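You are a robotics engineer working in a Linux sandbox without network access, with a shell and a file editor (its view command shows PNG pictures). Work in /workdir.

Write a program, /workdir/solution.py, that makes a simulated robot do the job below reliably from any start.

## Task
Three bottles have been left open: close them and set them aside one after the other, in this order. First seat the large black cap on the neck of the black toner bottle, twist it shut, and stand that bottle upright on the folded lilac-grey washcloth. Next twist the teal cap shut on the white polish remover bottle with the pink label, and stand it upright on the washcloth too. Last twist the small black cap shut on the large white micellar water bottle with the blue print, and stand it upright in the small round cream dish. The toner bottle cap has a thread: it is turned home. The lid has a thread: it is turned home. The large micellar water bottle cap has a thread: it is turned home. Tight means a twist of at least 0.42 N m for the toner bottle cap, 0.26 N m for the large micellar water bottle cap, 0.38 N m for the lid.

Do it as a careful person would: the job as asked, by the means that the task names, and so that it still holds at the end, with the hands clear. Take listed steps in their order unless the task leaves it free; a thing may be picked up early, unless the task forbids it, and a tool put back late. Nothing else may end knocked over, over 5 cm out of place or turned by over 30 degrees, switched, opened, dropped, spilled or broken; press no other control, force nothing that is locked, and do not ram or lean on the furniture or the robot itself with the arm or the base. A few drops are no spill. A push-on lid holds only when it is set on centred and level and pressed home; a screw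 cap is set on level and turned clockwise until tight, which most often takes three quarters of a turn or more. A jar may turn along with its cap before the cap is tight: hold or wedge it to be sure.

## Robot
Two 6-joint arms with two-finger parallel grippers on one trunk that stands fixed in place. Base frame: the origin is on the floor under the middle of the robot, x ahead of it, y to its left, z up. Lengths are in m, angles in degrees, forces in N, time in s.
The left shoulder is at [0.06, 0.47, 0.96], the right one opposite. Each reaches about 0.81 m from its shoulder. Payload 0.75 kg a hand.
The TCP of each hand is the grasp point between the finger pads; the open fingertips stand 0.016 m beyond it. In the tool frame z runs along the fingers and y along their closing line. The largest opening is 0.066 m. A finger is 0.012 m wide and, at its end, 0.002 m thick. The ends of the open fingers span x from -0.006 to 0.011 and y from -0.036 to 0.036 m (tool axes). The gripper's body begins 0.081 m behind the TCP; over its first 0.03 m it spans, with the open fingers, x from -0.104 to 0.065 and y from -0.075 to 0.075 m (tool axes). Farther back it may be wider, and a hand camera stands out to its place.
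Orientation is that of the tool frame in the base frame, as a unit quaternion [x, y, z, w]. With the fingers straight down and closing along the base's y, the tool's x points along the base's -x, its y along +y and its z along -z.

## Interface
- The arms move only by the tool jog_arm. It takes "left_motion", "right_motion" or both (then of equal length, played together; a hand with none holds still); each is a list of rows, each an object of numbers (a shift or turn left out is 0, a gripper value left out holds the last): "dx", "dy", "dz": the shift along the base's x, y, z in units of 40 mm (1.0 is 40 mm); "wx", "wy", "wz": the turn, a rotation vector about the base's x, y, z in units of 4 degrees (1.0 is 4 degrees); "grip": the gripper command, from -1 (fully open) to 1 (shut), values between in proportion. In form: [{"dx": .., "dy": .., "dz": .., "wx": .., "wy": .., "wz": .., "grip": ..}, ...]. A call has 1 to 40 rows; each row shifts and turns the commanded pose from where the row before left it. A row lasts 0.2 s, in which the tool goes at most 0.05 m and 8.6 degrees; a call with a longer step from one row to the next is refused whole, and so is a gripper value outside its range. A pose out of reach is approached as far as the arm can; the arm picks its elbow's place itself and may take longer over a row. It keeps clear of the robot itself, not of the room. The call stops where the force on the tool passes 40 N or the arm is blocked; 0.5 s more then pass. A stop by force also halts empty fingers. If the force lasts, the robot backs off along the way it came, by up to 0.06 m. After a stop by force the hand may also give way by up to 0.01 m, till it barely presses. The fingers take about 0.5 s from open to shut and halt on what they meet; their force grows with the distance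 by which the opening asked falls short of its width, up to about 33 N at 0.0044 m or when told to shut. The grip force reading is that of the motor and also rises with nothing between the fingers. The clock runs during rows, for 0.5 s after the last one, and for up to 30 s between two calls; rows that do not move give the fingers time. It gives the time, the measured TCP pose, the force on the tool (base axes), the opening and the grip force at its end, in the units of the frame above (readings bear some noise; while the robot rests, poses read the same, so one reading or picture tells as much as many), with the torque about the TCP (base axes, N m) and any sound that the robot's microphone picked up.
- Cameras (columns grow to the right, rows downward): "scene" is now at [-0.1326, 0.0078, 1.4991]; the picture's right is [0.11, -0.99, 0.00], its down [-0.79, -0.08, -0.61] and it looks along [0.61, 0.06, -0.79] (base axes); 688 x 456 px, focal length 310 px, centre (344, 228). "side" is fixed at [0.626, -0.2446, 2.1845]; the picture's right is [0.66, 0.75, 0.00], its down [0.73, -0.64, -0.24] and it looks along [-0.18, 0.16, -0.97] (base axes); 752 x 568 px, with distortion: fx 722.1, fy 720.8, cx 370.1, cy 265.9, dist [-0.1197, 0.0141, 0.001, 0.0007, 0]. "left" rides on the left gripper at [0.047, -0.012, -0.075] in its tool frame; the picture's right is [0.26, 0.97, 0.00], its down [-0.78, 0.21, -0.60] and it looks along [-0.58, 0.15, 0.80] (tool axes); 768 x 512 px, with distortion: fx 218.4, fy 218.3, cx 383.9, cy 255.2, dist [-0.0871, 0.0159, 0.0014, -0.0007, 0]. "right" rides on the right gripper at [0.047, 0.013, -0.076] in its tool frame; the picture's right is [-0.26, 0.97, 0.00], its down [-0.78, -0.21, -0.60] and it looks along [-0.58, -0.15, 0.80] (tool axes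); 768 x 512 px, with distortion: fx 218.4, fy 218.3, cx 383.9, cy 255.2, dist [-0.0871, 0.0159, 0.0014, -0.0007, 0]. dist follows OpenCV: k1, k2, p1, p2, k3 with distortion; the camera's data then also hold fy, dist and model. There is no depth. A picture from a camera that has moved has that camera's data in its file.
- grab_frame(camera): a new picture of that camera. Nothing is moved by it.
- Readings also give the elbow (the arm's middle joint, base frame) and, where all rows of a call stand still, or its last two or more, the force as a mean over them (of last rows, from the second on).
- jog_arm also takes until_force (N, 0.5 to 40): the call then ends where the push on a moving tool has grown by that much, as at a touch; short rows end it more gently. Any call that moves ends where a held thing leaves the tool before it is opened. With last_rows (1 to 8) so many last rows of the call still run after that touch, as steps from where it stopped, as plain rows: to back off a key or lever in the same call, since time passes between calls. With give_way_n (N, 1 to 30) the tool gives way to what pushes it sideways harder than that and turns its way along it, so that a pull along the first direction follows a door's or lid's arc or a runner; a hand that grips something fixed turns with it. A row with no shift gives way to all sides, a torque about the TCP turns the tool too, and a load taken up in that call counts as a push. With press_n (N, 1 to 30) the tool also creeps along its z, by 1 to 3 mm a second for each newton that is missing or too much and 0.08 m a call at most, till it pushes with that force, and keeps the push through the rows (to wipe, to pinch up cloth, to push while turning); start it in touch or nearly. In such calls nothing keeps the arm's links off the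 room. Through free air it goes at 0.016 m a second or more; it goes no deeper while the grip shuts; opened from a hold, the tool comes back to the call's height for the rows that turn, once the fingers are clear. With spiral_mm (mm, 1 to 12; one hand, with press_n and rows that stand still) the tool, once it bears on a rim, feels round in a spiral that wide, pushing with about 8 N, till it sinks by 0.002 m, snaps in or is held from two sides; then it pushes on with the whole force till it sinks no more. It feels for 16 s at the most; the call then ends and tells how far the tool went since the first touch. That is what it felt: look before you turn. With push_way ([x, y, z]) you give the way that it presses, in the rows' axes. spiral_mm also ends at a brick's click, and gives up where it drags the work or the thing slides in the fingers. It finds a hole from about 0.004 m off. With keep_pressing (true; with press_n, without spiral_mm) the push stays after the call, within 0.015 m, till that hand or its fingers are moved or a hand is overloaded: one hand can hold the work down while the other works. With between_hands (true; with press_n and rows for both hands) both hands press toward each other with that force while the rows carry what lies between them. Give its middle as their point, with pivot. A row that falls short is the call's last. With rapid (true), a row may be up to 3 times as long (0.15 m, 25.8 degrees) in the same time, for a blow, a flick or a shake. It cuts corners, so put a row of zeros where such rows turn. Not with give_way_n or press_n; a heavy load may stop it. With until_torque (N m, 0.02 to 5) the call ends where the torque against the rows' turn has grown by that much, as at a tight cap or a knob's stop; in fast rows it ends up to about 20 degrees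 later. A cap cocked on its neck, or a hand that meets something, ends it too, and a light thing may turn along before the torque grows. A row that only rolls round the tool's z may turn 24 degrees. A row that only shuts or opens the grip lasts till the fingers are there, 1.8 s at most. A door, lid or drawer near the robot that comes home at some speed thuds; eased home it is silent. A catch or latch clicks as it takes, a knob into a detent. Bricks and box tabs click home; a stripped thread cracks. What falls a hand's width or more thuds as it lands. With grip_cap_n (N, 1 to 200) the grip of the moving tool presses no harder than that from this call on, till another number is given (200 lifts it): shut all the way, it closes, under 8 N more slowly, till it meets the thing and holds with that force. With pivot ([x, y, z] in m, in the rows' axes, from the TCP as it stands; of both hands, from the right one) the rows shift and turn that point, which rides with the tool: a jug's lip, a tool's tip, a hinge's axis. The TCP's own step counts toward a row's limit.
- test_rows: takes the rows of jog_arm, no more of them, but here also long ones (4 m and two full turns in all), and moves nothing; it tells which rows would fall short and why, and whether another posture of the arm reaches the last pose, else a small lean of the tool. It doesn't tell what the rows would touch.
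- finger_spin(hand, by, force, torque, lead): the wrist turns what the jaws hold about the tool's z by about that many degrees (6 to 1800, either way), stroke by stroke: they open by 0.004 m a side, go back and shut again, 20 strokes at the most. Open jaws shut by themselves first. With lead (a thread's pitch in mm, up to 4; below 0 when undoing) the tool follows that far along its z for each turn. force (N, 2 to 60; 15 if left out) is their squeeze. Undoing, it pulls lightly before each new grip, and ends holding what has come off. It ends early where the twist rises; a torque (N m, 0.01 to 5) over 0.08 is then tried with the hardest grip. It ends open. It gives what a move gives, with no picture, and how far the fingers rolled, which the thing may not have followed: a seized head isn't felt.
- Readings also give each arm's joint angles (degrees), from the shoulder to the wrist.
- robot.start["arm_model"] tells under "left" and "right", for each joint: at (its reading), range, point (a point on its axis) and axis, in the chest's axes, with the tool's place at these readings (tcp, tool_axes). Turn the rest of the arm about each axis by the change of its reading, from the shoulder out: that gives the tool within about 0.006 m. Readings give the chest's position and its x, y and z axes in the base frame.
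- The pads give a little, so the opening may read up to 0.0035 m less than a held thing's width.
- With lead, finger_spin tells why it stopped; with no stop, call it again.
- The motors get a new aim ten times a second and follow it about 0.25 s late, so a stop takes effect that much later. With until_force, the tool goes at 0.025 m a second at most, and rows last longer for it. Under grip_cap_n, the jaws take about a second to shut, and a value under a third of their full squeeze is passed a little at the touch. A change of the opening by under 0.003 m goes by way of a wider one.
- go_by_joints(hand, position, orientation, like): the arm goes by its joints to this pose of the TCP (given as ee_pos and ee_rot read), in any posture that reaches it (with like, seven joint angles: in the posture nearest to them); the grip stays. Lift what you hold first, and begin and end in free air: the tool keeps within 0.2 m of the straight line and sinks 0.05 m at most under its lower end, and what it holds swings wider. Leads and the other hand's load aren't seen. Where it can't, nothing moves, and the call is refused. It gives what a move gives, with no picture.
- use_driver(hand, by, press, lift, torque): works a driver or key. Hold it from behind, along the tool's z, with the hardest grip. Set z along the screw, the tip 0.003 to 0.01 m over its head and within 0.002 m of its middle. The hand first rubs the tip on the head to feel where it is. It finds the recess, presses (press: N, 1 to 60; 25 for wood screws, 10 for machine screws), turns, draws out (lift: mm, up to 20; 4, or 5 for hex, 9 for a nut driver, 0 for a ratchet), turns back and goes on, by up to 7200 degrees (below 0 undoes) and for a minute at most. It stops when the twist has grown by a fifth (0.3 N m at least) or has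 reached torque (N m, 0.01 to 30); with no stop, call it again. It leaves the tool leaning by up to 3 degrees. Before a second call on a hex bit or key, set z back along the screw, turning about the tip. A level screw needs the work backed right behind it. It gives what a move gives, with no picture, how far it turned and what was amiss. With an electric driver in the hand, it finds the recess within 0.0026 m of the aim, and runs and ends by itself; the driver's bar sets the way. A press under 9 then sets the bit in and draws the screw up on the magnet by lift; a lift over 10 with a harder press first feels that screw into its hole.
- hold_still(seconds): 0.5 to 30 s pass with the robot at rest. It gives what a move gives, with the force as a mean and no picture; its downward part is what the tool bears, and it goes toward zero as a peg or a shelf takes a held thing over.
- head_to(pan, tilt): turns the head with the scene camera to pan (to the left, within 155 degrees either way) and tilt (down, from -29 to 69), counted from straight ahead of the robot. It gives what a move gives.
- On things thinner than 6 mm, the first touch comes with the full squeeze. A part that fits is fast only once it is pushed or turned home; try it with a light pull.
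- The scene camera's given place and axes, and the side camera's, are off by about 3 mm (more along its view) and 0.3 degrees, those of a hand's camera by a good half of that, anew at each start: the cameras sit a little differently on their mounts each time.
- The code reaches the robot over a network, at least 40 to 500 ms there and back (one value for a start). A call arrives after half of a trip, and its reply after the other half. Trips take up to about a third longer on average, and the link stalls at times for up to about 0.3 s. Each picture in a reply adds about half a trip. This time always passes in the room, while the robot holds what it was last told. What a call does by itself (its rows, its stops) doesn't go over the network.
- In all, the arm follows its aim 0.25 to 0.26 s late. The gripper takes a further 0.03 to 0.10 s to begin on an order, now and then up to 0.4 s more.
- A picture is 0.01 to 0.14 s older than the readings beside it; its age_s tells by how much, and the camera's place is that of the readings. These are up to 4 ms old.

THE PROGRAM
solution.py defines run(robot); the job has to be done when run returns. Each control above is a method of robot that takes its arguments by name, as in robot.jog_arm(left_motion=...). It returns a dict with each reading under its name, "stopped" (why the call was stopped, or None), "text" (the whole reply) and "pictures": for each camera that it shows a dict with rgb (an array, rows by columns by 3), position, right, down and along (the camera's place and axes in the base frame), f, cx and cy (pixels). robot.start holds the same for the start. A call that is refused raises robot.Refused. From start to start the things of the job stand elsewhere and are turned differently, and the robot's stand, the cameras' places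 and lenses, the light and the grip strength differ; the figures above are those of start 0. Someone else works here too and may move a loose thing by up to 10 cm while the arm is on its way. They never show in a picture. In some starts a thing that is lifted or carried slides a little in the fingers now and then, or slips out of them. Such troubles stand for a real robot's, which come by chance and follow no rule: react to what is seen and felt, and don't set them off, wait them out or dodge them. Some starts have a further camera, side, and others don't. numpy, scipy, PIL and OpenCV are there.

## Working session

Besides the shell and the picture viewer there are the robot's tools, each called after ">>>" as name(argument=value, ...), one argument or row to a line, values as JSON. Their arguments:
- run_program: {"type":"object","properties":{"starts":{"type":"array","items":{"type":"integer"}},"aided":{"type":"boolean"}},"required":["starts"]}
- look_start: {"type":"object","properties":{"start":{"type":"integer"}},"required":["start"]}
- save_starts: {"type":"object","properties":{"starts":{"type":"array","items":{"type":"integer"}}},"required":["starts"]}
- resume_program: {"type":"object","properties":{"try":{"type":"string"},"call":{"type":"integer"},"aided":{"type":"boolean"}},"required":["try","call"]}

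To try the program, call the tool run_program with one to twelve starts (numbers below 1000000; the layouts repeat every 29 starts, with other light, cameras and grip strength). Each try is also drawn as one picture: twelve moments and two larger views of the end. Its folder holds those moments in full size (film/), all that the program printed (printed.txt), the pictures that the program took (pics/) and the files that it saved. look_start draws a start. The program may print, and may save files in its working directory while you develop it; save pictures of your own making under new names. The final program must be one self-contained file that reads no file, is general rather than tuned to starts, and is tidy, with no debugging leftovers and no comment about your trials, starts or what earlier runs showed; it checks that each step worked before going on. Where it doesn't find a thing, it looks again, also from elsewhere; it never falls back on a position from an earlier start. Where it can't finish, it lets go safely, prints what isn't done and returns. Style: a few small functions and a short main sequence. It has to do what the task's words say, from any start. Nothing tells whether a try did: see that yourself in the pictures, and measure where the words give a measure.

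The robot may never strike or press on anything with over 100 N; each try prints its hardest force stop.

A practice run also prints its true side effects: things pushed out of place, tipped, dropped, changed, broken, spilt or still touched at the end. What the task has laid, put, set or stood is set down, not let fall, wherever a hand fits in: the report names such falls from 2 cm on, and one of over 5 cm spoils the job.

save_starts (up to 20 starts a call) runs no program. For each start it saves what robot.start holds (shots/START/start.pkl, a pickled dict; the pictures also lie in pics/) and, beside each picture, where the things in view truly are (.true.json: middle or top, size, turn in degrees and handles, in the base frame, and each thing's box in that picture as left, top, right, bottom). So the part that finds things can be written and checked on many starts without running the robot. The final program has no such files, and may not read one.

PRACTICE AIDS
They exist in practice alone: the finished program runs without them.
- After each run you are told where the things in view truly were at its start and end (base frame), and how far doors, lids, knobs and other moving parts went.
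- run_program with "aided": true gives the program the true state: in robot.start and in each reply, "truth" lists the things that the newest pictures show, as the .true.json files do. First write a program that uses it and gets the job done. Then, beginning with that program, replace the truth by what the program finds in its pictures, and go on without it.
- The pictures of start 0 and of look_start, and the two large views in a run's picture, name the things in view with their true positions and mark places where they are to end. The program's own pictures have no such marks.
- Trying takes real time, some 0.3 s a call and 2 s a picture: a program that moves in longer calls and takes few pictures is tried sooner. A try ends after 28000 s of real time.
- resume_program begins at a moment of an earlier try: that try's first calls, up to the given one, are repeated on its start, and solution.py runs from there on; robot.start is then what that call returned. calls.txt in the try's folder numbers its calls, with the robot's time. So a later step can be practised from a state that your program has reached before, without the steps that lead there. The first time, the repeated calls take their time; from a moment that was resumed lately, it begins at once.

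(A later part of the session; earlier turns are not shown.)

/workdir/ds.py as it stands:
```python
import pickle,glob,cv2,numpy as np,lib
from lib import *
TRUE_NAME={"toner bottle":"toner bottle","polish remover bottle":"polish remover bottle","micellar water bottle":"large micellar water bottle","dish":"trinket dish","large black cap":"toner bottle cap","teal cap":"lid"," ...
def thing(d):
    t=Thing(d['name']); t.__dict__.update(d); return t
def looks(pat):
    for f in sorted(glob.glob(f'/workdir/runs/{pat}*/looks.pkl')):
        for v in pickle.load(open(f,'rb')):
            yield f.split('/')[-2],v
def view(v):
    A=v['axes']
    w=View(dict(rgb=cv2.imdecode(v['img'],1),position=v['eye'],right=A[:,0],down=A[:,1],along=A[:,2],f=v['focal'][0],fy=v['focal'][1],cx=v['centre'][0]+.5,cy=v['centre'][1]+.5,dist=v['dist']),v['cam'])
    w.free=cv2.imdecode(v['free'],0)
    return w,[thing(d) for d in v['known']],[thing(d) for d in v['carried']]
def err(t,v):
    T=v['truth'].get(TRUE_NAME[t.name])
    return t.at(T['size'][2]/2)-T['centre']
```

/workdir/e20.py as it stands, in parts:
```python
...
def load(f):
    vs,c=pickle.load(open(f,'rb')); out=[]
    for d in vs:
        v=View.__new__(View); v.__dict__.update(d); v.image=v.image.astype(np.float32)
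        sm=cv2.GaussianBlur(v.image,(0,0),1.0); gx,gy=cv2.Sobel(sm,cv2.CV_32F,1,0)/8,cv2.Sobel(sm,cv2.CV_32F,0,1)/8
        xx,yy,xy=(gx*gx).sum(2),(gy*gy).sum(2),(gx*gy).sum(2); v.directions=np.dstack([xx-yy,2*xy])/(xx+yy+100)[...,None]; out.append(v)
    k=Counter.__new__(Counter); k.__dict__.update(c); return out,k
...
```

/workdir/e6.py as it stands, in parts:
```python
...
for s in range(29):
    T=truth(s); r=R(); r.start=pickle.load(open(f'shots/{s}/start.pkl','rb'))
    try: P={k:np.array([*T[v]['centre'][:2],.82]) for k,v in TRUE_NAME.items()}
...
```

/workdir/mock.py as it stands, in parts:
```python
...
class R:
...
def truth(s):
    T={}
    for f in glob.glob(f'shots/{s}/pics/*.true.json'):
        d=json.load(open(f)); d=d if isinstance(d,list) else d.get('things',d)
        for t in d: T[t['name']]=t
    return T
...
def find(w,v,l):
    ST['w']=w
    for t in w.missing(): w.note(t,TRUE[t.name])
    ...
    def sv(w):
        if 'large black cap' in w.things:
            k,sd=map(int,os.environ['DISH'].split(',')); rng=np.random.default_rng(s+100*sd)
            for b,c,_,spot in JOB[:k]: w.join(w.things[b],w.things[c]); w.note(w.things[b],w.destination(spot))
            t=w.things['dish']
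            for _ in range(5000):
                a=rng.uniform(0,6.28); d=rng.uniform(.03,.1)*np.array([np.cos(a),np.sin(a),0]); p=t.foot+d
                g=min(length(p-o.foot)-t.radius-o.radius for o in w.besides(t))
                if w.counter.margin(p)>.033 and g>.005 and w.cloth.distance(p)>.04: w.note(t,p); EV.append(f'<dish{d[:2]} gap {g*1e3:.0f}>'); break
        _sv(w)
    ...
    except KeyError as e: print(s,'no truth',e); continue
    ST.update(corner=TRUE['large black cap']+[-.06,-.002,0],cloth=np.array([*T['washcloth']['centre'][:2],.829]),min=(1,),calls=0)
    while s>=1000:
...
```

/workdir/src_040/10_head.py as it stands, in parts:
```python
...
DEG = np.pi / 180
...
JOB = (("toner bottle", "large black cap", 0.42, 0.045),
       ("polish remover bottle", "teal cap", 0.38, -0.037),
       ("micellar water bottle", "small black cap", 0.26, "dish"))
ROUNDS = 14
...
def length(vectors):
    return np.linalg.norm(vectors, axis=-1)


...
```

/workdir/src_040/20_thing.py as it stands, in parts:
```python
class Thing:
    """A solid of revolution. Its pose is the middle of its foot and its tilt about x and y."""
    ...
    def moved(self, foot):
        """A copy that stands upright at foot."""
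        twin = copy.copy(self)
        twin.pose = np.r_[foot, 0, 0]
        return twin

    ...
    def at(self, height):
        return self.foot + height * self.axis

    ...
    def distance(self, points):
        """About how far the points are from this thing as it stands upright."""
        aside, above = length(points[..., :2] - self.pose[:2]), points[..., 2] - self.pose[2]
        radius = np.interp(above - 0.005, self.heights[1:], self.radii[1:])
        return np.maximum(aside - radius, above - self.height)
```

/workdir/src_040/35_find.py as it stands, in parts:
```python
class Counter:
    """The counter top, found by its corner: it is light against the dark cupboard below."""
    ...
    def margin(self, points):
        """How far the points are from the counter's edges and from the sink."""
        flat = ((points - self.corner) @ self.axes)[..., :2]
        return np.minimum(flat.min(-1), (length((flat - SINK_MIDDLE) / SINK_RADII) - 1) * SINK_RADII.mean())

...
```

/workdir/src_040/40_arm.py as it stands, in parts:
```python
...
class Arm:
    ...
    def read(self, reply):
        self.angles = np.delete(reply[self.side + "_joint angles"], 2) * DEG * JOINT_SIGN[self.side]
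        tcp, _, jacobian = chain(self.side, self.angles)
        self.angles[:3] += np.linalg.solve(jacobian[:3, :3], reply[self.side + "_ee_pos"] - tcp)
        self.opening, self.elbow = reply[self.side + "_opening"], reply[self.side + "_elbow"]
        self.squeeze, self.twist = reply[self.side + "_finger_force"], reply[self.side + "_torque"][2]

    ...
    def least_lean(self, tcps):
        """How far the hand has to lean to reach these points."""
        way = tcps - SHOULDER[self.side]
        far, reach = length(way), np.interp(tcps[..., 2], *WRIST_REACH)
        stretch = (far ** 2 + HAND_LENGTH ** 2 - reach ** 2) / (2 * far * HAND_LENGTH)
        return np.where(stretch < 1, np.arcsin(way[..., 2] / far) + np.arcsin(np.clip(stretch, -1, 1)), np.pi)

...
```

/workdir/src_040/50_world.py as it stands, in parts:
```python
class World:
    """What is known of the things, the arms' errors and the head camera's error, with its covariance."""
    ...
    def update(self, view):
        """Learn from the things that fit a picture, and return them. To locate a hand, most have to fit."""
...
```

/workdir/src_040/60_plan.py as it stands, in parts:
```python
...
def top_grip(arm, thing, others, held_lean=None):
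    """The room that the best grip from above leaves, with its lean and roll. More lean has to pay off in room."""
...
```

```bash
cat /tmp/bash_jobs.1000/9dc9e22586aa/stdout /tmp/bash_jobs.1000/9dc9e22586aa/stderr; cd /workdir; cat > d2.py <<'E'
# how often a cap cannot be gripped after the dish has been moved
import sys,os; sys.argv=['',0,-1]
exec(open('mock.py').read())
for s in (13,19,25,17,0):
    T=truth(s); r=R(); r.start=pickle.load(open(f'shots/{s}/start.pkl','rb')); w=World(r)
    P={k:np.array([*T[v]['centre'][:2],.82]) for k,v in TRUE_NAME.items()}
    ST.update(corner=P['large black cap']+[-.06,-.002,0],cloth=np.array([*T['washcloth']['centre'][:2],.829])); c=Counter(None); w.cloth.find(None,c)
    rng=np.random.default_rng(s)
    for name in ('small black cap','teal cap'):
        cap=Thing(name).moved(P[name]); res=[]
        while len(res)<100:
            a=rng.uniform(0,6.28); d=rng.uniform(.03,.1)*np.array([np.cos(a),np.sin(a),0]); p=P['dish']+d
            g=min(length(p-P[n])-.056 for n in ('small black cap',name))
            if c.margin(p)>.033 and g>.005 and w.cloth.distance(p)>.04: res.append((g,top_grip(w.right,cap,[Thing('dish').moved(p)])[0]))
        res=np.array(res); print(s,name,'least lean',round(float(w.right.least_lean(cap.at(.05))/DEG),1),'no room',(res[:,1]<0).sum(),'gaps',(res[res[:,1]<0,0]*1e3).round(),'<3mm',(res[:,1]<.003).sum(),flush=True)
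E
OMP_NUM_THREADS=1 python3 d2.py
```

```text
m1.txt:58
m2.txt:29
16 9s (0.003, 'right', 'dis', 'settle') <dish[-0.072 -0.003] gap 10> mic(L12,18) r124^40 sma(L0,5) l139^60
7 24s (0.005, 'right', 'dis', 'clasp') <dish[-0.081 -0.001] gap 8> mic(L0,18) r302^40 sma(L0,5) l95^60
18 18s (0.007, 'right', 'dis', 'fetch_cap') <dish[ 0.022 -0.071] gap 6> mic(L0,18) r148^40 sma(L0,10) l149^60
22 33s (0.007, 'right', 'dis', 'fetch_cap') <dish[-0.038 -0.02 ] gap 6> pol(L0,18) r77^40 tea(L0,11) l342^40 mic(L0,18) r133^40 sma(L0,11) l174^60
12 22s (0.007, 'right', 'dis', 'settle') <dish[-0.029 -0.012] gap 12> pol(L12,18) r114^40 tea(L0,11) l343^40 mic(L0,18) r276^40 sma(L0,10) l123^60
14 33s (0.008, 'right', 'dis', 'clasp') <dish[ 0.001 -0.059] gap 10> pol(L0,18) r91^40 tea(L0,12) l340^40 mic(L0,18) r178^40 sma(L0,8) l139^60
13 small black cap least lean -2.2 no room 0 gaps [] <3mm 0
13 teal cap least lean -4.3 no room 0 gaps [] <3mm 0
19 small black cap least lean -1.7 no room 0 gaps [] <3mm 0
19 teal cap least lean -2.3 no room 0 gaps [] <3mm 0
25 small black cap least lean 0.0 no room 8 gaps [12.  9. 13.  6. 11.  5. 12. 16.] <3mm 9
25 teal cap least lean 0.8 no room 0 gaps [] <3mm 0
17 small black cap least lean -14.5 no room 0 gaps [] <3mm 0
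17 teal cap least lean -13.3 no room 0 gaps [] <3mm 0
0 small black cap least lean -16.8 no room 0 gaps [] <3mm 0
0 teal cap least lean -17.1 no room 0 gaps [] <3mm 0
```

>>> run_program(
  starts=[2029,2030,2031,2032,2033,2034,2035,2036,2037,2038,2039],
)

```text
start 2029: the program ran to its end; ended at 795 s after 417 calls; force stops 0; side effects: none; picture: runs/041_start2029/film.png
truly, at the start (base frame, m): toner bottle middle [0.356, -0.197, 0.898], turned 52.0 degrees; washcloth middle [0.554, 0.141, 0.825], its own corners [[0.618, 0.286, 0.823], [0.403, 0.107, 0.823], [0.405, 0.1, 0.829], [0.62, 0.28, 0.829]], 53% lying open; polish remover bottle middle [0.43, -0.175, 0.886], turned -49.0 degrees; large micellar water bottle middle [0.48, -0.319, 0.887], turned -30.0 degrees; trinket dish middle [0.438, -0.03, 0.837], turned 36.0 degrees; toner bottle cap middle [0.269, -0.113, 0.84], turned -135.0 degrees; large micellar water bottle cap middle [0.361, -0.106, 0.829], turned -135.0 degrees; lid middle [0.311, -0.071, 0.829], turned -135.0 degrees
truly, at the end (base frame, m): toner bottle middle [0.593, 0.174, 0.906], turned 86.0 degrees; washcloth middle [0.554, 0.141, 0.825], its own corners [[0.618, 0.286, 0.823], [0.403, 0.107, 0.823], [0.406, 0.101, 0.829], [0.62, 0.28, 0.829]], 53% lying open; polish remover bottle middle [0.53, 0.117, 0.895], turned -9.0 degrees; large micellar water bottle middle [0.437, -0.033, 0.892], turned 28.0 degrees; trinket dish middle [0.438, -0.03, 0.837], turned 36.0 degrees; toner bottle cap middle [0.592, 0.175, 0.99], turned 130.0 degrees; lid middle [0.53, 0.117, 0.956], turned 87.0 degrees; large micellar water bottle cap middle [0.437, -0.033, 0.954], turned -150.0 degrees; door knob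 middle [0.534, -0.626, 0.977], turned to -0.0 degrees (shut 0.0, open 50.0); fitness watch middle [0.657, 0.835, 0.829], turned -75.0 degrees
truly, parts that move: door knob turns from 0 (shut) to 50 (open) degrees: -0 at the start, -0 to -0 on the way, -0 at the end; cold tap turns from 0 (shut) to 120 (open) degrees: 0 at the start, 0 to 0 on the way, 0 at the end; hot tap turns from 0 (shut) to 120 (open) degrees: 0 at the start, 0 to 0 on the way, 0 at the end; floss box lid turns from 0 (shut) to 110 (open) degrees: -0 at the start, -0 to -0 on the way, -0 at the end
Trouble: the large black cap did not screw home
Trouble: the right hand has no firm hold of the polish remover bottle

start 2030: the program ran to its end; ended at 564 s after 351 calls; force stops 0; side effects: none; picture: runs/041_start2030/film.png
truly, at the start (base frame, m): toner bottle middle [0.4, -0.158, 0.898], turned 88.0 degrees; washcloth middle [0.589, 0.177, 0.825], its own corners [[0.654, 0.322, 0.823], [0.438, 0.142, 0.823], [0.441, 0.136, 0.829], [0.656, 0.316, 0.829]], 53% lying open; polish remover bottle middle [0.511, -0.196, 0.886], turned -155.0 degrees; large micellar water bottle middle [0.528, -0.327, 0.887], turned 59.0 degrees; trinket dish middle [0.45, -0.017, 0.837], turned -53.0 degrees; lid middle [0.346, -0.035, 0.829], turned -135.0 degrees; toner bottle cap middle [0.304, -0.078, 0.84], turned -135.0 degrees; large micellar water bottle cap middle [0.396, -0.071, 0.829], turned -135.0 degrees
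truly, at the end (base frame, m): toner bottle middle [0.629, 0.205, 0.906], turned 124.0 degrees; washcloth middle [0.589, 0.177, 0.825], its own corners [[0.654, 0.322, 0.823], [0.439, 0.142, 0.823], [0.441, 0.136, 0.829], [0.656, 0.316, 0.829]], 53% lying open; polish remover bottle middle [0.571, 0.151, 0.895], turned -114.0 degrees; large micellar water bottle middle [0.435, 0.029, 0.892], turned 96.0 degrees; trinket dish middle [0.429, 0.031, 0.837], turned -55.0 degrees; toner bottle cap middle [0.629, 0.205, 0.99], turned 135.0 degrees; lid middle [0.57, 0.151, 0.956], turned -153.0 degrees; door knob middle [0.57, -0.591, 0.977], turned to -0.0 degrees (shut 0.0, open 50.0); large micellar water bottle cap middle [0.435, 0.029, 0.954], turned 98.0 degrees
truly, parts that move: door knob turns from 0 (shut) to 50 (open) degrees: -0 at the start, -0 to -0 on the way, -0 at the end; cold tap turns from 0 (shut) to 120 (open) degrees: 0 at the start, 0 to 0 on the way, 0 at the end; hot tap turns from 0 (shut) to 120 (open) degrees: 0 at the start, 0 to 0 on the way, 0 at the end; floss box lid turns from 0 (shut) to 110 (open) degrees: -0 at the start, -0 to -0 on the way, -0 at the end; latch bolt slides from 0 (shut) to 13 (open) mm: -0 at the start, -0 to -0 on the way, -0 at the end
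Trouble: the dish has been moved

start 2031: the program ran to its end; ended at 546 s after 353 calls; force stops 0; side effects: none; picture: runs/041_start2031/film.png
truly, at the start (base frame, m): toner bottle middle [0.414, -0.221, 0.898], turned -47.0 degrees; washcloth middle [0.625, 0.141, 0.825], its own corners [[0.689, 0.286, 0.823], [0.474, 0.107, 0.823], [0.476, 0.1, 0.829], [0.691, 0.28, 0.829]], 53% lying open; polish remover bottle middle [0.584, -0.242, 0.886], turned 46.0 degrees; large micellar water bottle middle [0.544, -0.327, 0.887], turned -2.0 degrees; trinket dish middle [0.457, -0.004, 0.837], turned 96.0 degrees; lid middle [0.382, -0.071, 0.829], turned -135.0 degrees; toner bottle cap middle [0.339, -0.113, 0.84], turned -135.0 degrees; large micellar water bottle cap middle [0.431, -0.106, 0.829], turned -135.0 degrees
truly, at the end (base frame, m): toner bottle middle [0.669, 0.174, 0.906], turned -7.0 degrees; washcloth middle [0.625, 0.141, 0.825], its own corners [[0.689, 0.286, 0.823], [0.474, 0.107, 0.823], [0.477, 0.101, 0.829], [0.691, 0.28, 0.829]], 52% lying open; polish remover bottle middle [0.606, 0.118, 0.895], turned 90.0 degrees; large micellar water bottle middle [0.456, -0.006, 0.892], turned 47.0 degrees; trinket dish middle [0.458, -0.004, 0.837], turned 96.0 degrees; toner bottle cap middle [0.669, 0.174, 0.99], turned 92.0 degrees; lid middle [0.607, 0.118, 0.956], turned 81.0 degrees; large micellar water bottle cap middle [0.456, -0.006, 0.954], turned -162.0 degrees
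truly, parts that move: cold tap turns from 0 (shut) to 120 (open) degrees: 0 at the start, 0 to 0 on the way, 0 at the end; door knob turns from 0 (shut) to 50 (open) degrees: -0 at the start, -0 to -0 on the way, -0 at the end; hot tap turns from 0 (shut) to 120 (open) degrees: 0 at the start, 0 to 0 on the way, 0 at the end; floss box lid turns from 0 (shut) to 110 (open) degrees: -0 at the start, -0 to -0 on the way, -0 at the end

start 2032: the program ran to its end; ended at 505 s after 319 calls; force stops 0; side effects: none; picture: runs/041_start2032/film.png
truly, at the start (base frame, m): toner bottle middle [0.332, -0.162, 0.898], turned -173.0 degrees; washcloth middle [0.554, 0.141, 0.825], its own corners [[0.618, 0.286, 0.823], [0.403, 0.107, 0.823], [0.405, 0.1, 0.829], [0.62, 0.28, 0.829]], 53% lying open; polish remover bottle middle [0.432, -0.186, 0.886], turned -140.0 degrees; large micellar water bottle middle [0.483, -0.322, 0.887], turned -123.0 degrees; trinket dish middle [0.385, -0.015, 0.837], turned 132.0 degrees; toner bottle cap middle [0.269, -0.113, 0.84], turned -135.0 degrees; large micellar water bottle cap middle [0.361, -0.106, 0.829], turned -135.0 degrees; lid middle [0.311, -0.071, 0.829], turned -135.0 degrees; door knob middle [0.534, -0.626, 0.977], turned to -0.0 degrees (shut 0.0, open 50.0)
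truly, at the end (base frame, m): toner bottle middle [0.595, 0.17, 0.906], turned -138.0 degrees; washcloth middle [0.554, 0.141, 0.825], its own corners [[0.618, 0.286, 0.823], [0.403, 0.107, 0.823], [0.406, 0.101, 0.829], [0.62, 0.28, 0.829]], 53% lying open; polish remover bottle middle [0.53, 0.115, 0.895], turned -104.0 degrees; large micellar water bottle middle [0.386, -0.015, 0.892], turned -86.0 degrees; trinket dish middle [0.385, -0.015, 0.837], turned 132.0 degrees; toner bottle cap middle [0.595, 0.17, 0.99], turned 91.0 degrees; lid middle [0.529, 0.115, 0.956], turned 172.0 degrees; large micellar water bottle cap middle [0.386, -0.015, 0.954], turned 132.0 degrees; door knob middle [0.534, -0.626, 0.977], turned to -0.0 degrees (shut 0.0, open 50.0); fitness watch middle [0.657, 0.835, 0.829], turned -75.0 degrees
truly, parts that move: door knob turns from 0 (shut) to 50 (open) degrees: -0 at the start, -0 to -0 on the way, -0 at the end; cold tap turns from 0 (shut) to 120 (open) degrees: 0 at the start, 0 to 0 on the way, 0 at the end; hot tap turns from 0 (shut) to 120 (open) degrees: 0 at the start, 0 to 0 on the way, 0 at the end; floss box lid turns from 0 (shut) to 110 (open) degrees: -0 at the start, -0 to -0 on the way, -0 at the end

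start 2033: the program ran to its end; ended at 579 s after 350 calls; force stops 0; side effects: none; picture: runs/041_start2033/film.png
truly, at the start (base frame, m): toner bottle middle [0.351, -0.132, 0.898], turned -162.0 degrees; washcloth middle [0.589, 0.177, 0.825], its own corners [[0.654, 0.322, 0.823], [0.438, 0.142, 0.823], [0.441, 0.136, 0.829], [0.656, 0.316, 0.829]], 53% lying open; polish remover bottle middle [0.485, -0.14, 0.886], turned -108.0 degrees; large micellar water bottle middle [0.527, -0.291, 0.887], turned -171.0 degrees; trinket dish middle [0.435, 0.022, 0.837], turned -84.0 degrees; toner bottle cap middle [0.304, -0.078, 0.84], turned -135.0 degrees; lid middle [0.346, -0.035, 0.829], turned -135.0 degrees; large micellar water bottle cap middle [0.396, -0.071, 0.829], turned -135.0 degrees; door knob middle [0.57, -0.591, 0.977], turned to -0.0 degrees (shut 0.0, open 50.0)
truly, at the end (base frame, m): toner bottle middle [0.626, 0.206, 0.906], turned -127.0 degrees; washcloth middle [0.589, 0.177, 0.825], its own corners [[0.654, 0.322, 0.823], [0.439, 0.142, 0.823], [0.441, 0.136, 0.829], [0.656, 0.316, 0.829]], 52% lying open; polish remover bottle middle [0.563, 0.151, 0.895], turned -69.0 degrees; large micellar water bottle middle [0.434, 0.023, 0.892], turned -138.0 degrees; trinket dish middle [0.435, 0.022, 0.837], turned -84.0 degrees; toner bottle cap middle [0.626, 0.206, 0.99], turned 108.0 degrees; lid middle [0.563, 0.151, 0.956], turned -150.0 degrees; door knob middle [0.57, -0.591, 0.977], turned to -0.0 degrees (shut 0.0, open 50.0); large micellar water bottle cap middle [0.434, 0.023, 0.954], turned 113.0 degrees
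truly, parts that move: door knob turns from 0 (shut) to 50 (open) degrees: -0 at the start, -0 to -0 on the way, -0 at the end; cold tap turns from 0 (shut) to 120 (open) degrees: 0 at the start, 0 to 0 on the way, 0 at the end; hot tap turns from 0 (shut) to 120 (open) degrees: 0 at the start, 0 to 0 on the way, 0 at the end; floss box lid turns from 0 (shut) to 110 (open) degrees: -0 at the start, -0 to -0 on the way, -0 at the end

start 2034: the program ran to its end; ended at 652 s after 357 calls; force stops 0; side effects: none; picture: runs/041_start2034/film.png
truly, at the start (base frame, m): toner bottle middle [0.317, -0.163, 0.898], turned 54.0 degrees; washcloth middle [0.554, 0.141, 0.825], its own corners [[0.618, 0.287, 0.823], [0.403, 0.107, 0.823], [0.405, 0.101, 0.829], [0.62, 0.28, 0.829]], 53% lying open; polish remover bottle middle [0.461, -0.198, 0.886], turned 0.0 degrees; large micellar water bottle middle [0.501, -0.285, 0.887], turned -134.0 degrees; trinket dish middle [0.388, -0.001, 0.837], turned 81.0 degrees; lid middle [0.311, -0.071, 0.829], turned -135.0 degrees; toner bottle cap middle [0.269, -0.113, 0.84], turned -135.0 degrees; door knob middle [0.534, -0.626, 0.977], turned to -0.0 degrees (shut 0.0, open 50.0); large micellar water bottle cap middle [0.361, -0.106, 0.829], turned -135.0 degrees
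truly, at the end (base frame, m): toner bottle middle [0.572, 0.171, 0.906], turned 83.0 degrees; washcloth middle [0.554, 0.141, 0.825], its own corners [[0.618, 0.287, 0.823], [0.404, 0.107, 0.823], [0.407, 0.1, 0.829], [0.62, 0.28, 0.829]], 52% lying open; polish remover bottle middle [0.515, 0.112, 0.895], turned 15.0 degrees; large micellar water bottle middle [0.386, 0.0, 0.892], turned -84.0 degrees; trinket dish middle [0.388, -0.001, 0.837], turned 81.0 degrees; toner bottle cap middle [0.573, 0.171, 0.99], turned 105.0 degrees; lid middle [0.516, 0.112, 0.956], turned 90.0 degrees; large micellar water bottle cap middle [0.386, 0.0, 0.954], turned -153.0 degrees; door knob middle [0.534, -0.626, 0.977], turned to -0.0 degrees (shut 0.0, open 50.0); fitness watch middle [0.657, 0.835, 0.829], turned -75.0 degrees
truly, parts that move: door knob turns from 0 (shut) to 50 (open) degrees: -0 at the start, -0 to -0 on the way, -0 at the end; cold tap turns from 0 (shut) to 120 (open) degrees: 0 at the start, 0 to 0 on the way, 0 at the end; hot tap turns from 0 (shut) to 120 (open) degrees: 0 at the start, 0 to 0 on the way, 0 at the end

start 2035: the program ran to its end; ended at 518 s after 327 calls; force stops 0; side effects: none; picture: runs/041_start2035/film.png
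truly, at the start (base frame, m): toner bottle middle [0.389, -0.182, 0.898], turned 45.0 degrees; washcloth middle [0.625, 0.141, 0.825], its own corners [[0.689, 0.286, 0.823], [0.474, 0.107, 0.823], [0.476, 0.1, 0.829], [0.691, 0.28, 0.829]], 53% lying open; polish remover bottle middle [0.505, -0.137, 0.886], turned 150.0 degrees; large micellar water bottle middle [0.491, -0.286, 0.887], turned 157.0 degrees; trinket dish middle [0.469, -0.018, 0.837], turned -7.0 degrees; toner bottle cap middle [0.339, -0.113, 0.84], turned -135.0 degrees; lid middle [0.382, -0.071, 0.829], turned -135.0 degrees; large micellar water bottle cap middle [0.431, -0.106, 0.829], turned -135.0 degrees
truly, at the end (base frame, m): toner bottle middle [0.666, 0.178, 0.906], turned 82.0 degrees; washcloth middle [0.625, 0.141, 0.825], its own corners [[0.689, 0.286, 0.823], [0.474, 0.107, 0.823], [0.477, 0.101, 0.829], [0.691, 0.28, 0.829]], 52% lying open; polish remover bottle middle [0.61, 0.128, 0.895], turned 177.0 degrees; large micellar water bottle middle [0.465, -0.02, 0.892], turned -160.0 degrees; trinket dish middle [0.469, -0.018, 0.837], turned -7.0 degrees; toner bottle cap middle [0.666, 0.178, 0.99], turned 107.0 degrees; lid middle [0.61, 0.129, 0.956], turned 22.0 degrees; large micellar water bottle cap middle [0.465, -0.02, 0.954], turned -162.0 degrees
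truly, parts that move: cold tap turns from 0 (shut) to 120 (open) degrees: 0 at the start, 0 to 0 on the way, 0 at the end; door knob turns from 0 (shut) to 50 (open) degrees: -0 at the start, -0 to -0 on the way, -0 at the end; hot tap turns from 0 (shut) to 120 (open) degrees: 0 at the start, 0 to 0 on the way, 0 at the end; floss box lid turns from 0 (shut) to 110 (open) degrees: -0 at the start, -0 to -0 on the way, -0 at the end; latch bolt slides from 0 (shut) to 13 (open) mm: -0 at the start, -0 to -0 on the way, -0 at the end

start 2036: the program ran to its end; ended at 560 s after 356 calls; force stops 0; side effects: none; picture: runs/041_start2036/film.png
truly, at the start (base frame, m): toner bottle middle [0.372, -0.168, 0.898], turned 67.0 degrees; washcloth middle [0.589, 0.177, 0.825], its own corners [[0.654, 0.322, 0.823], [0.438, 0.142, 0.823], [0.441, 0.136, 0.829], [0.656, 0.316, 0.829]], 53% lying open; polish remover bottle middle [0.506, -0.206, 0.886], turned -23.0 degrees; large micellar water bottle middle [0.542, -0.317, 0.887], turned -107.0 degrees; trinket dish middle [0.458, -0.018, 0.837], turned 37.0 degrees; toner bottle cap middle [0.304, -0.078, 0.84], turned -135.0 degrees; lid middle [0.346, -0.035, 0.829], turned -135.0 degrees; large micellar water bottle cap middle [0.396, -0.071, 0.829], turned -135.0 degrees; door knob middle [0.57, -0.591, 0.977], turned to -0.0 degrees (shut 0.0, open 50.0)
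truly, at the end (base frame, m): toner bottle middle [0.631, 0.21, 0.906], turned 107.0 degrees; washcloth middle [0.59, 0.177, 0.825], its own corners [[0.654, 0.322, 0.823], [0.439, 0.142, 0.823], [0.441, 0.136, 0.829], [0.656, 0.316, 0.829]], 52% lying open; polish remover bottle middle [0.562, 0.15, 0.895], turned 21.0 degrees; large micellar water bottle middle [0.455, 0.012, 0.892], turned -70.0 degrees; trinket dish middle [0.453, 0.012, 0.837], turned 36.0 degrees; toner bottle cap middle [0.631, 0.211, 0.99], turned 125.0 degrees; lid middle [0.563, 0.15, 0.956], turned 87.0 degrees; door knob middle [0.57, -0.591, 0.977], turned to -0.0 degrees (shut 0.0, open 50.0); large micellar water bottle cap middle [0.455, 0.012, 0.954], turned 98.0 degrees
truly, parts that move: door knob turns from 0 (shut) to 50 (open) degrees: -0 at the start, -0 to -0 on the way, -0 at the end; cold tap turns from 0 (shut) to 120 (open) degrees: 0 at the start, 0 to 0 on the way, 0 at the end; hot tap turns from 0 (shut) to 120 (open) degrees: 0 at the start, 0 to 0 on the way, 0 at the end; floss box lid turns from 0 (shut) to 110 (open) degrees: -0 at the start, -0 to -0 on the way, -0 at the end
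Trouble: the dish has been moved

start 2037: the program ran to its end; ended at 722 s after 381 calls; force stops 0; side effects: none; picture: runs/041_start2037/film.png
truly, at the start (base frame, m): toner bottle middle [0.317, -0.17, 0.898], turned -88.0 degrees; washcloth middle [0.554, 0.141, 0.825], its own corners [[0.618, 0.287, 0.823], [0.403, 0.107, 0.823], [0.405, 0.101, 0.829], [0.62, 0.28, 0.829]], 53% lying open; polish remover bottle middle [0.448, -0.25, 0.886], turned 40.0 degrees; large micellar water bottle middle [0.473, -0.334, 0.887], turned -110.0 degrees; trinket dish middle [0.415, -0.047, 0.837], turned -61.0 degrees; lid middle [0.311, -0.071, 0.829], turned -135.0 degrees; toner bottle cap middle [0.269, -0.113, 0.84], turned -135.0 degrees; large micellar water bottle cap middle [0.361, -0.106, 0.829], turned -135.0 degrees; door knob middle [0.534, -0.626, 0.977], turned to -0.0 degrees (shut 0.0, open 50.0)
truly, at the end (base frame, m): toner bottle middle [0.589, 0.168, 0.906], turned -49.0 degrees; washcloth middle [0.554, 0.141, 0.825], its own corners [[0.618, 0.287, 0.823], [0.403, 0.107, 0.823], [0.406, 0.101, 0.829], [0.62, 0.28, 0.829]], 52% lying open; polish remover bottle middle [0.522, 0.116, 0.895], turned 51.0 degrees; large micellar water bottle middle [0.416, -0.049, 0.892], turned -73.0 degrees; trinket dish middle [0.415, -0.047, 0.837], turned -61.0 degrees; toner bottle cap middle [0.589, 0.168, 0.99], turned -157.0 degrees; lid middle [0.522, 0.117, 0.956], turned -159.0 degrees; large micellar water bottle cap middle [0.416, -0.049, 0.954], turned 143.0 degrees; door knob middle [0.534, -0.626, 0.977], turned to -0.0 degrees (shut 0.0, open 50.0); fitness watch middle [0.657, 0.835, 0.829], turned -75.0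 degrees
truly, parts that move: door knob turns from 0 (shut) to 50 (open) degrees: -0 at the start, -0 to -0 on the way, -0 at the end; cold tap turns from 0 (shut) to 120 (open) degrees: 0 at the start, 0 to 0 on the way, 0 at the end; hot tap turns from 0 (shut) to 120 (open) degrees: 0 at the start, 0 to 0 on the way, 0 at the end; floss box lid turns from 0 (shut) to 110 (open) degrees: -0 at the start, -0 to -0 on the way, -0 at the end; latch bolt slides from 0 (shut) to 13 (open) mm: -0 at the start, -0 to -0 on the way, -0 at the end
Trouble: the large black cap has slipped

start 2038: the program ran to its end; ended at 633 s after 331 calls; force stops 0; side effects: none; picture: runs/041_start2038/film.png
truly, at the start (base frame, m): toner bottle middle [0.395, -0.177, 0.898], turned 46.0 degrees; washcloth middle [0.589, 0.177, 0.825], its own corners [[0.654, 0.322, 0.823], [0.438, 0.142, 0.823], [0.441, 0.136, 0.829], [0.656, 0.316, 0.829]], 53% lying open; polish remover bottle middle [0.505, -0.167, 0.886], turned -95.0 degrees; large micellar water bottle middle [0.482, -0.274, 0.887], turned 37.0 degrees; trinket dish middle [0.473, -0.012, 0.837], turned 143.0 degrees; toner bottle cap middle [0.304, -0.078, 0.84], turned -135.0 degrees; lid middle [0.346, -0.035, 0.829], turned -135.0 degrees; large micellar water bottle cap middle [0.396, -0.071, 0.829], turned -135.0 degrees; door knob middle [0.57, -0.591, 0.977], turned to -0.0 degrees (shut 0.0, open 50.0)
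truly, at the end (base frame, m): toner bottle middle [0.623, 0.213, 0.906], turned 83.0 degrees; washcloth middle [0.589, 0.177, 0.825], its own corners [[0.654, 0.322, 0.823], [0.439, 0.142, 0.823], [0.441, 0.136, 0.829], [0.656, 0.316, 0.829]], 52% lying open; polish remover bottle middle [0.564, 0.171, 0.895], turned -60.0 degrees; large micellar water bottle middle [0.478, -0.013, 0.892], turned 91.0 degrees; trinket dish middle [0.473, -0.012, 0.837], turned 143.0 degrees; toner bottle cap middle [0.624, 0.214, 0.99], turned 133.0 degrees; lid middle [0.563, 0.171, 0.956], turned 87.0 degrees; door knob middle [0.57, -0.591, 0.977], turned to -0.0 degrees (shut 0.0, open 50.0); large micellar water bottle cap middle [0.478, -0.013, 0.954], turned 137.0 degrees
truly, parts that move: door knob turns from 0 (shut) to 50 (open) degrees: -0 at the start, -0 to -0 on the way, -0 at the end; cold tap turns from 0 (shut) to 120 (open) degrees: 0 at the start, 0 to 0 on the way, 0 at the end; hot tap turns from 0 (shut) to 120 (open) degrees: 0 at the start, 0 to 0 on the way, 0 at the end; floss box lid turns from 0 (shut) to 110 (open) degrees: -0 at the start, -0 to -0 on the way, -0 at the end; latch bolt slides from 0 (shut) to 13 (open) mm: -0 at the start, -0 to -0 on the way, -0 at the end

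start 2039: the program ran to its end; ended at 473 s after 298 calls; force stops 0; side effects: none; picture: runs/041_start2039/film.png
truly, at the start (base frame, m): toner bottle middle [0.386, -0.181, 0.898], turned 59.0 degrees; washcloth middle [0.589, 0.177, 0.825], its own corners [[0.654, 0.322, 0.823], [0.438, 0.142, 0.823], [0.441, 0.136, 0.829], [0.656, 0.316, 0.829]], 53% lying open; polish remover bottle middle [0.479, -0.222, 0.886], turned 139.0 degrees; large micellar water bottle middle [0.521, -0.292, 0.887], turned -108.0 degrees; trinket dish middle [0.465, -0.008, 0.837], turned 164.0 degrees; toner bottle cap middle [0.304, -0.078, 0.84], turned -135.0 degrees; large micellar water bottle cap middle [0.396, -0.071, 0.829], turned -135.0 degrees; lid middle [0.346, -0.035, 0.829], turned -135.0 degrees; door knob middle [0.57, -0.591, 0.977], turned to -0.0 degrees (shut 0.0, open 50.0)
truly, at the end (base frame, m): toner bottle middle [0.631, 0.216, 0.906], turned 95.0 degrees; washcloth middle [0.589, 0.177, 0.825], its own corners [[0.654, 0.322, 0.823], [0.439, 0.142, 0.823], [0.441, 0.136, 0.829], [0.656, 0.316, 0.829]], 53% lying open; polish remover bottle middle [0.566, 0.16, 0.895], turned -126.0 degrees; large micellar water bottle middle [0.463, -0.01, 0.892], turned -79.0 degrees; trinket dish middle [0.465, -0.008, 0.837], turned 164.0 degrees; toner bottle cap middle [0.631, 0.217, 0.99], turned 131.0 degrees; lid middle [0.566, 0.161, 0.956], turned 90.0 degrees; door knob middle [0.57, -0.591, 0.977], turned to -0.0 degrees (shut 0.0, open 50.0); large micellar water bottle cap middle [0.463, -0.01, 0.954], turned 98.0 degrees
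truly, parts that move: door knob turns from 0 (shut) to 50 (open) degrees: -0 at the start, -0 to -0 on the way, -0 at the end; cold tap turns from 0 (shut) to 120 (open) degrees: 0 at the start, 0 to 0 on the way, 0 at the end; hot tap turns from 0 (shut) to 120 (open) degrees: 0 at the start, 0 to 0 on the way, 0 at the end; floss box lid turns from 0 (shut) to 110 (open) degrees: -0 at the start, -0 to -0 on the way, -0 at the end
```

```bash
cd /workdir && grep -n "until_torque" runs/041_start2029/calls.txt | cut -c1-200; n=$(grep -n "until_torque" runs/041_start2029/calls.txt | head -1 | cut -d: -f1); sed -n "$((n-16)),$((n+22))p" runs/041_start2029/calls.txt | cut -c1-170; ls runs/041_start2029/pics/{0[6-9],1[0-3]}*png | xargs -n1 basename | tr '\n' ' '
```

```text
063_right.png 065_right.png 088_right.png 089_scene.png 091_right.png 092_scene.png 094_right.png 095_scene.png 105_scene.png 107_right.png 109_right.png 112_right.png 115_right.png 117_right.png 118_right.png 129_right.png 133_left.png 134_scene.png 136_left.png 138_left.png 139_left.png sed: invalid option -- '1'
Usage: sed [OPTION]... {script-only-if-no-other-script} [input-file]...

  -n, --quiet, --silent
                 suppress automatic printing of pattern space
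      --debug
                 annotate program execution
  -e script, --expression=script
                 add the script to the commands to be executed
  -f script-file, --file=script-file
                 add the contents of script-file to the commands to be executed
  --follow-symlinks
                 follow symlinks when processing in place
  -i[SUFFIX], --in-place[=SUFFIX]
                 edit files in place (makes backup if SUFFIX supplied)
  -l N, --line-length=N
                 specify the desired line-wrap length for the 'l' command
  --posix
                 disable all GNU extensions.
  -E, -r, --regexp-extended
                 use extended regular expressions in the script
                 (for portability use POSIX -E).
  -s, --separate
                 consider files as separate rather than as a single,
                 continuous long stream.
      --sandbox
                 operate in sandbox mode (disable e/r/w commands).
  -u, --unbuffered
                 load minimal amounts of data from the input files and flush
                 the output buffers more often
  -z, --null-data
                 separate lines by NUL characters
      --help     display this help and exit
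      --version  output version information and exit

If no -e, --expression, -f, or --file option is given, then the first
non-option argument is taken as the sed script to interpret.  All
remaining arguments are names of input files; if no input files are
specified, then the standard input is read.

GNU sed home page: <https://www.gnu.org/software/sed/>.
General help using GNU software: <https://www.gnu.org/gethelp/>.
```

```bash
cd /workdir && sed -n 56,90p runs/041_start2029/calls.txt | cut -c1-60 | tr '\n' '|'; python3 - <<'E'
import cv2,numpy as np
ims=[]
for n in ('063_right','065_right','088_right','091_right'):
    im=cv2.imread(f'runs/041_start2029/pics/{n}.png')[100:400,230:560]; cv2.putText(im,str(n),(4,14),0,.5,(0,255,255),1); ims.append(im)
cv2.imwrite('v.png',np.hstack(ims))
E
```

```text
56 104.9 s jog_arm|57 108.2 s jog_arm|58 121.4 s jog_arm|59 122.5 s jog_arm|60 131.4 s jog_arm|61 133.3 s jog_arm|62 134.6 s jog_arm|63 136.5 s jog_arm|64 138.3 s jog_arm|65 139.4 s jog_arm|66 142.5 s jog_arm|67 143.8 s jog_arm|68 147.3 s jog_arm|69 147.7 s grab_frame|70 148.6 s grab_frame|71 154.8 s jog_arm|72 155.1 s grab_frame|73 156.0 s grab_frame|74 159.6 s jog_arm|75 160.0 s grab_frame|76 161.0 s grab_frame|77 168.1 s jog_arm|78 171.4 s jog_arm|79 172.7 s jog_arm|80 175.0 s jog_arm|81 177.9 s jog_arm|82 179.2 s jog_arm|83 182.7 s jog_arm|84 183.1 s grab_frame|85 187.6 s jog_arm|86 188.0 s grab_frame|87 190.3 s jog_arm|88 190.7 s grab_frame|89 193.5 s jog_arm|90 193.8 s grab_frame|
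```

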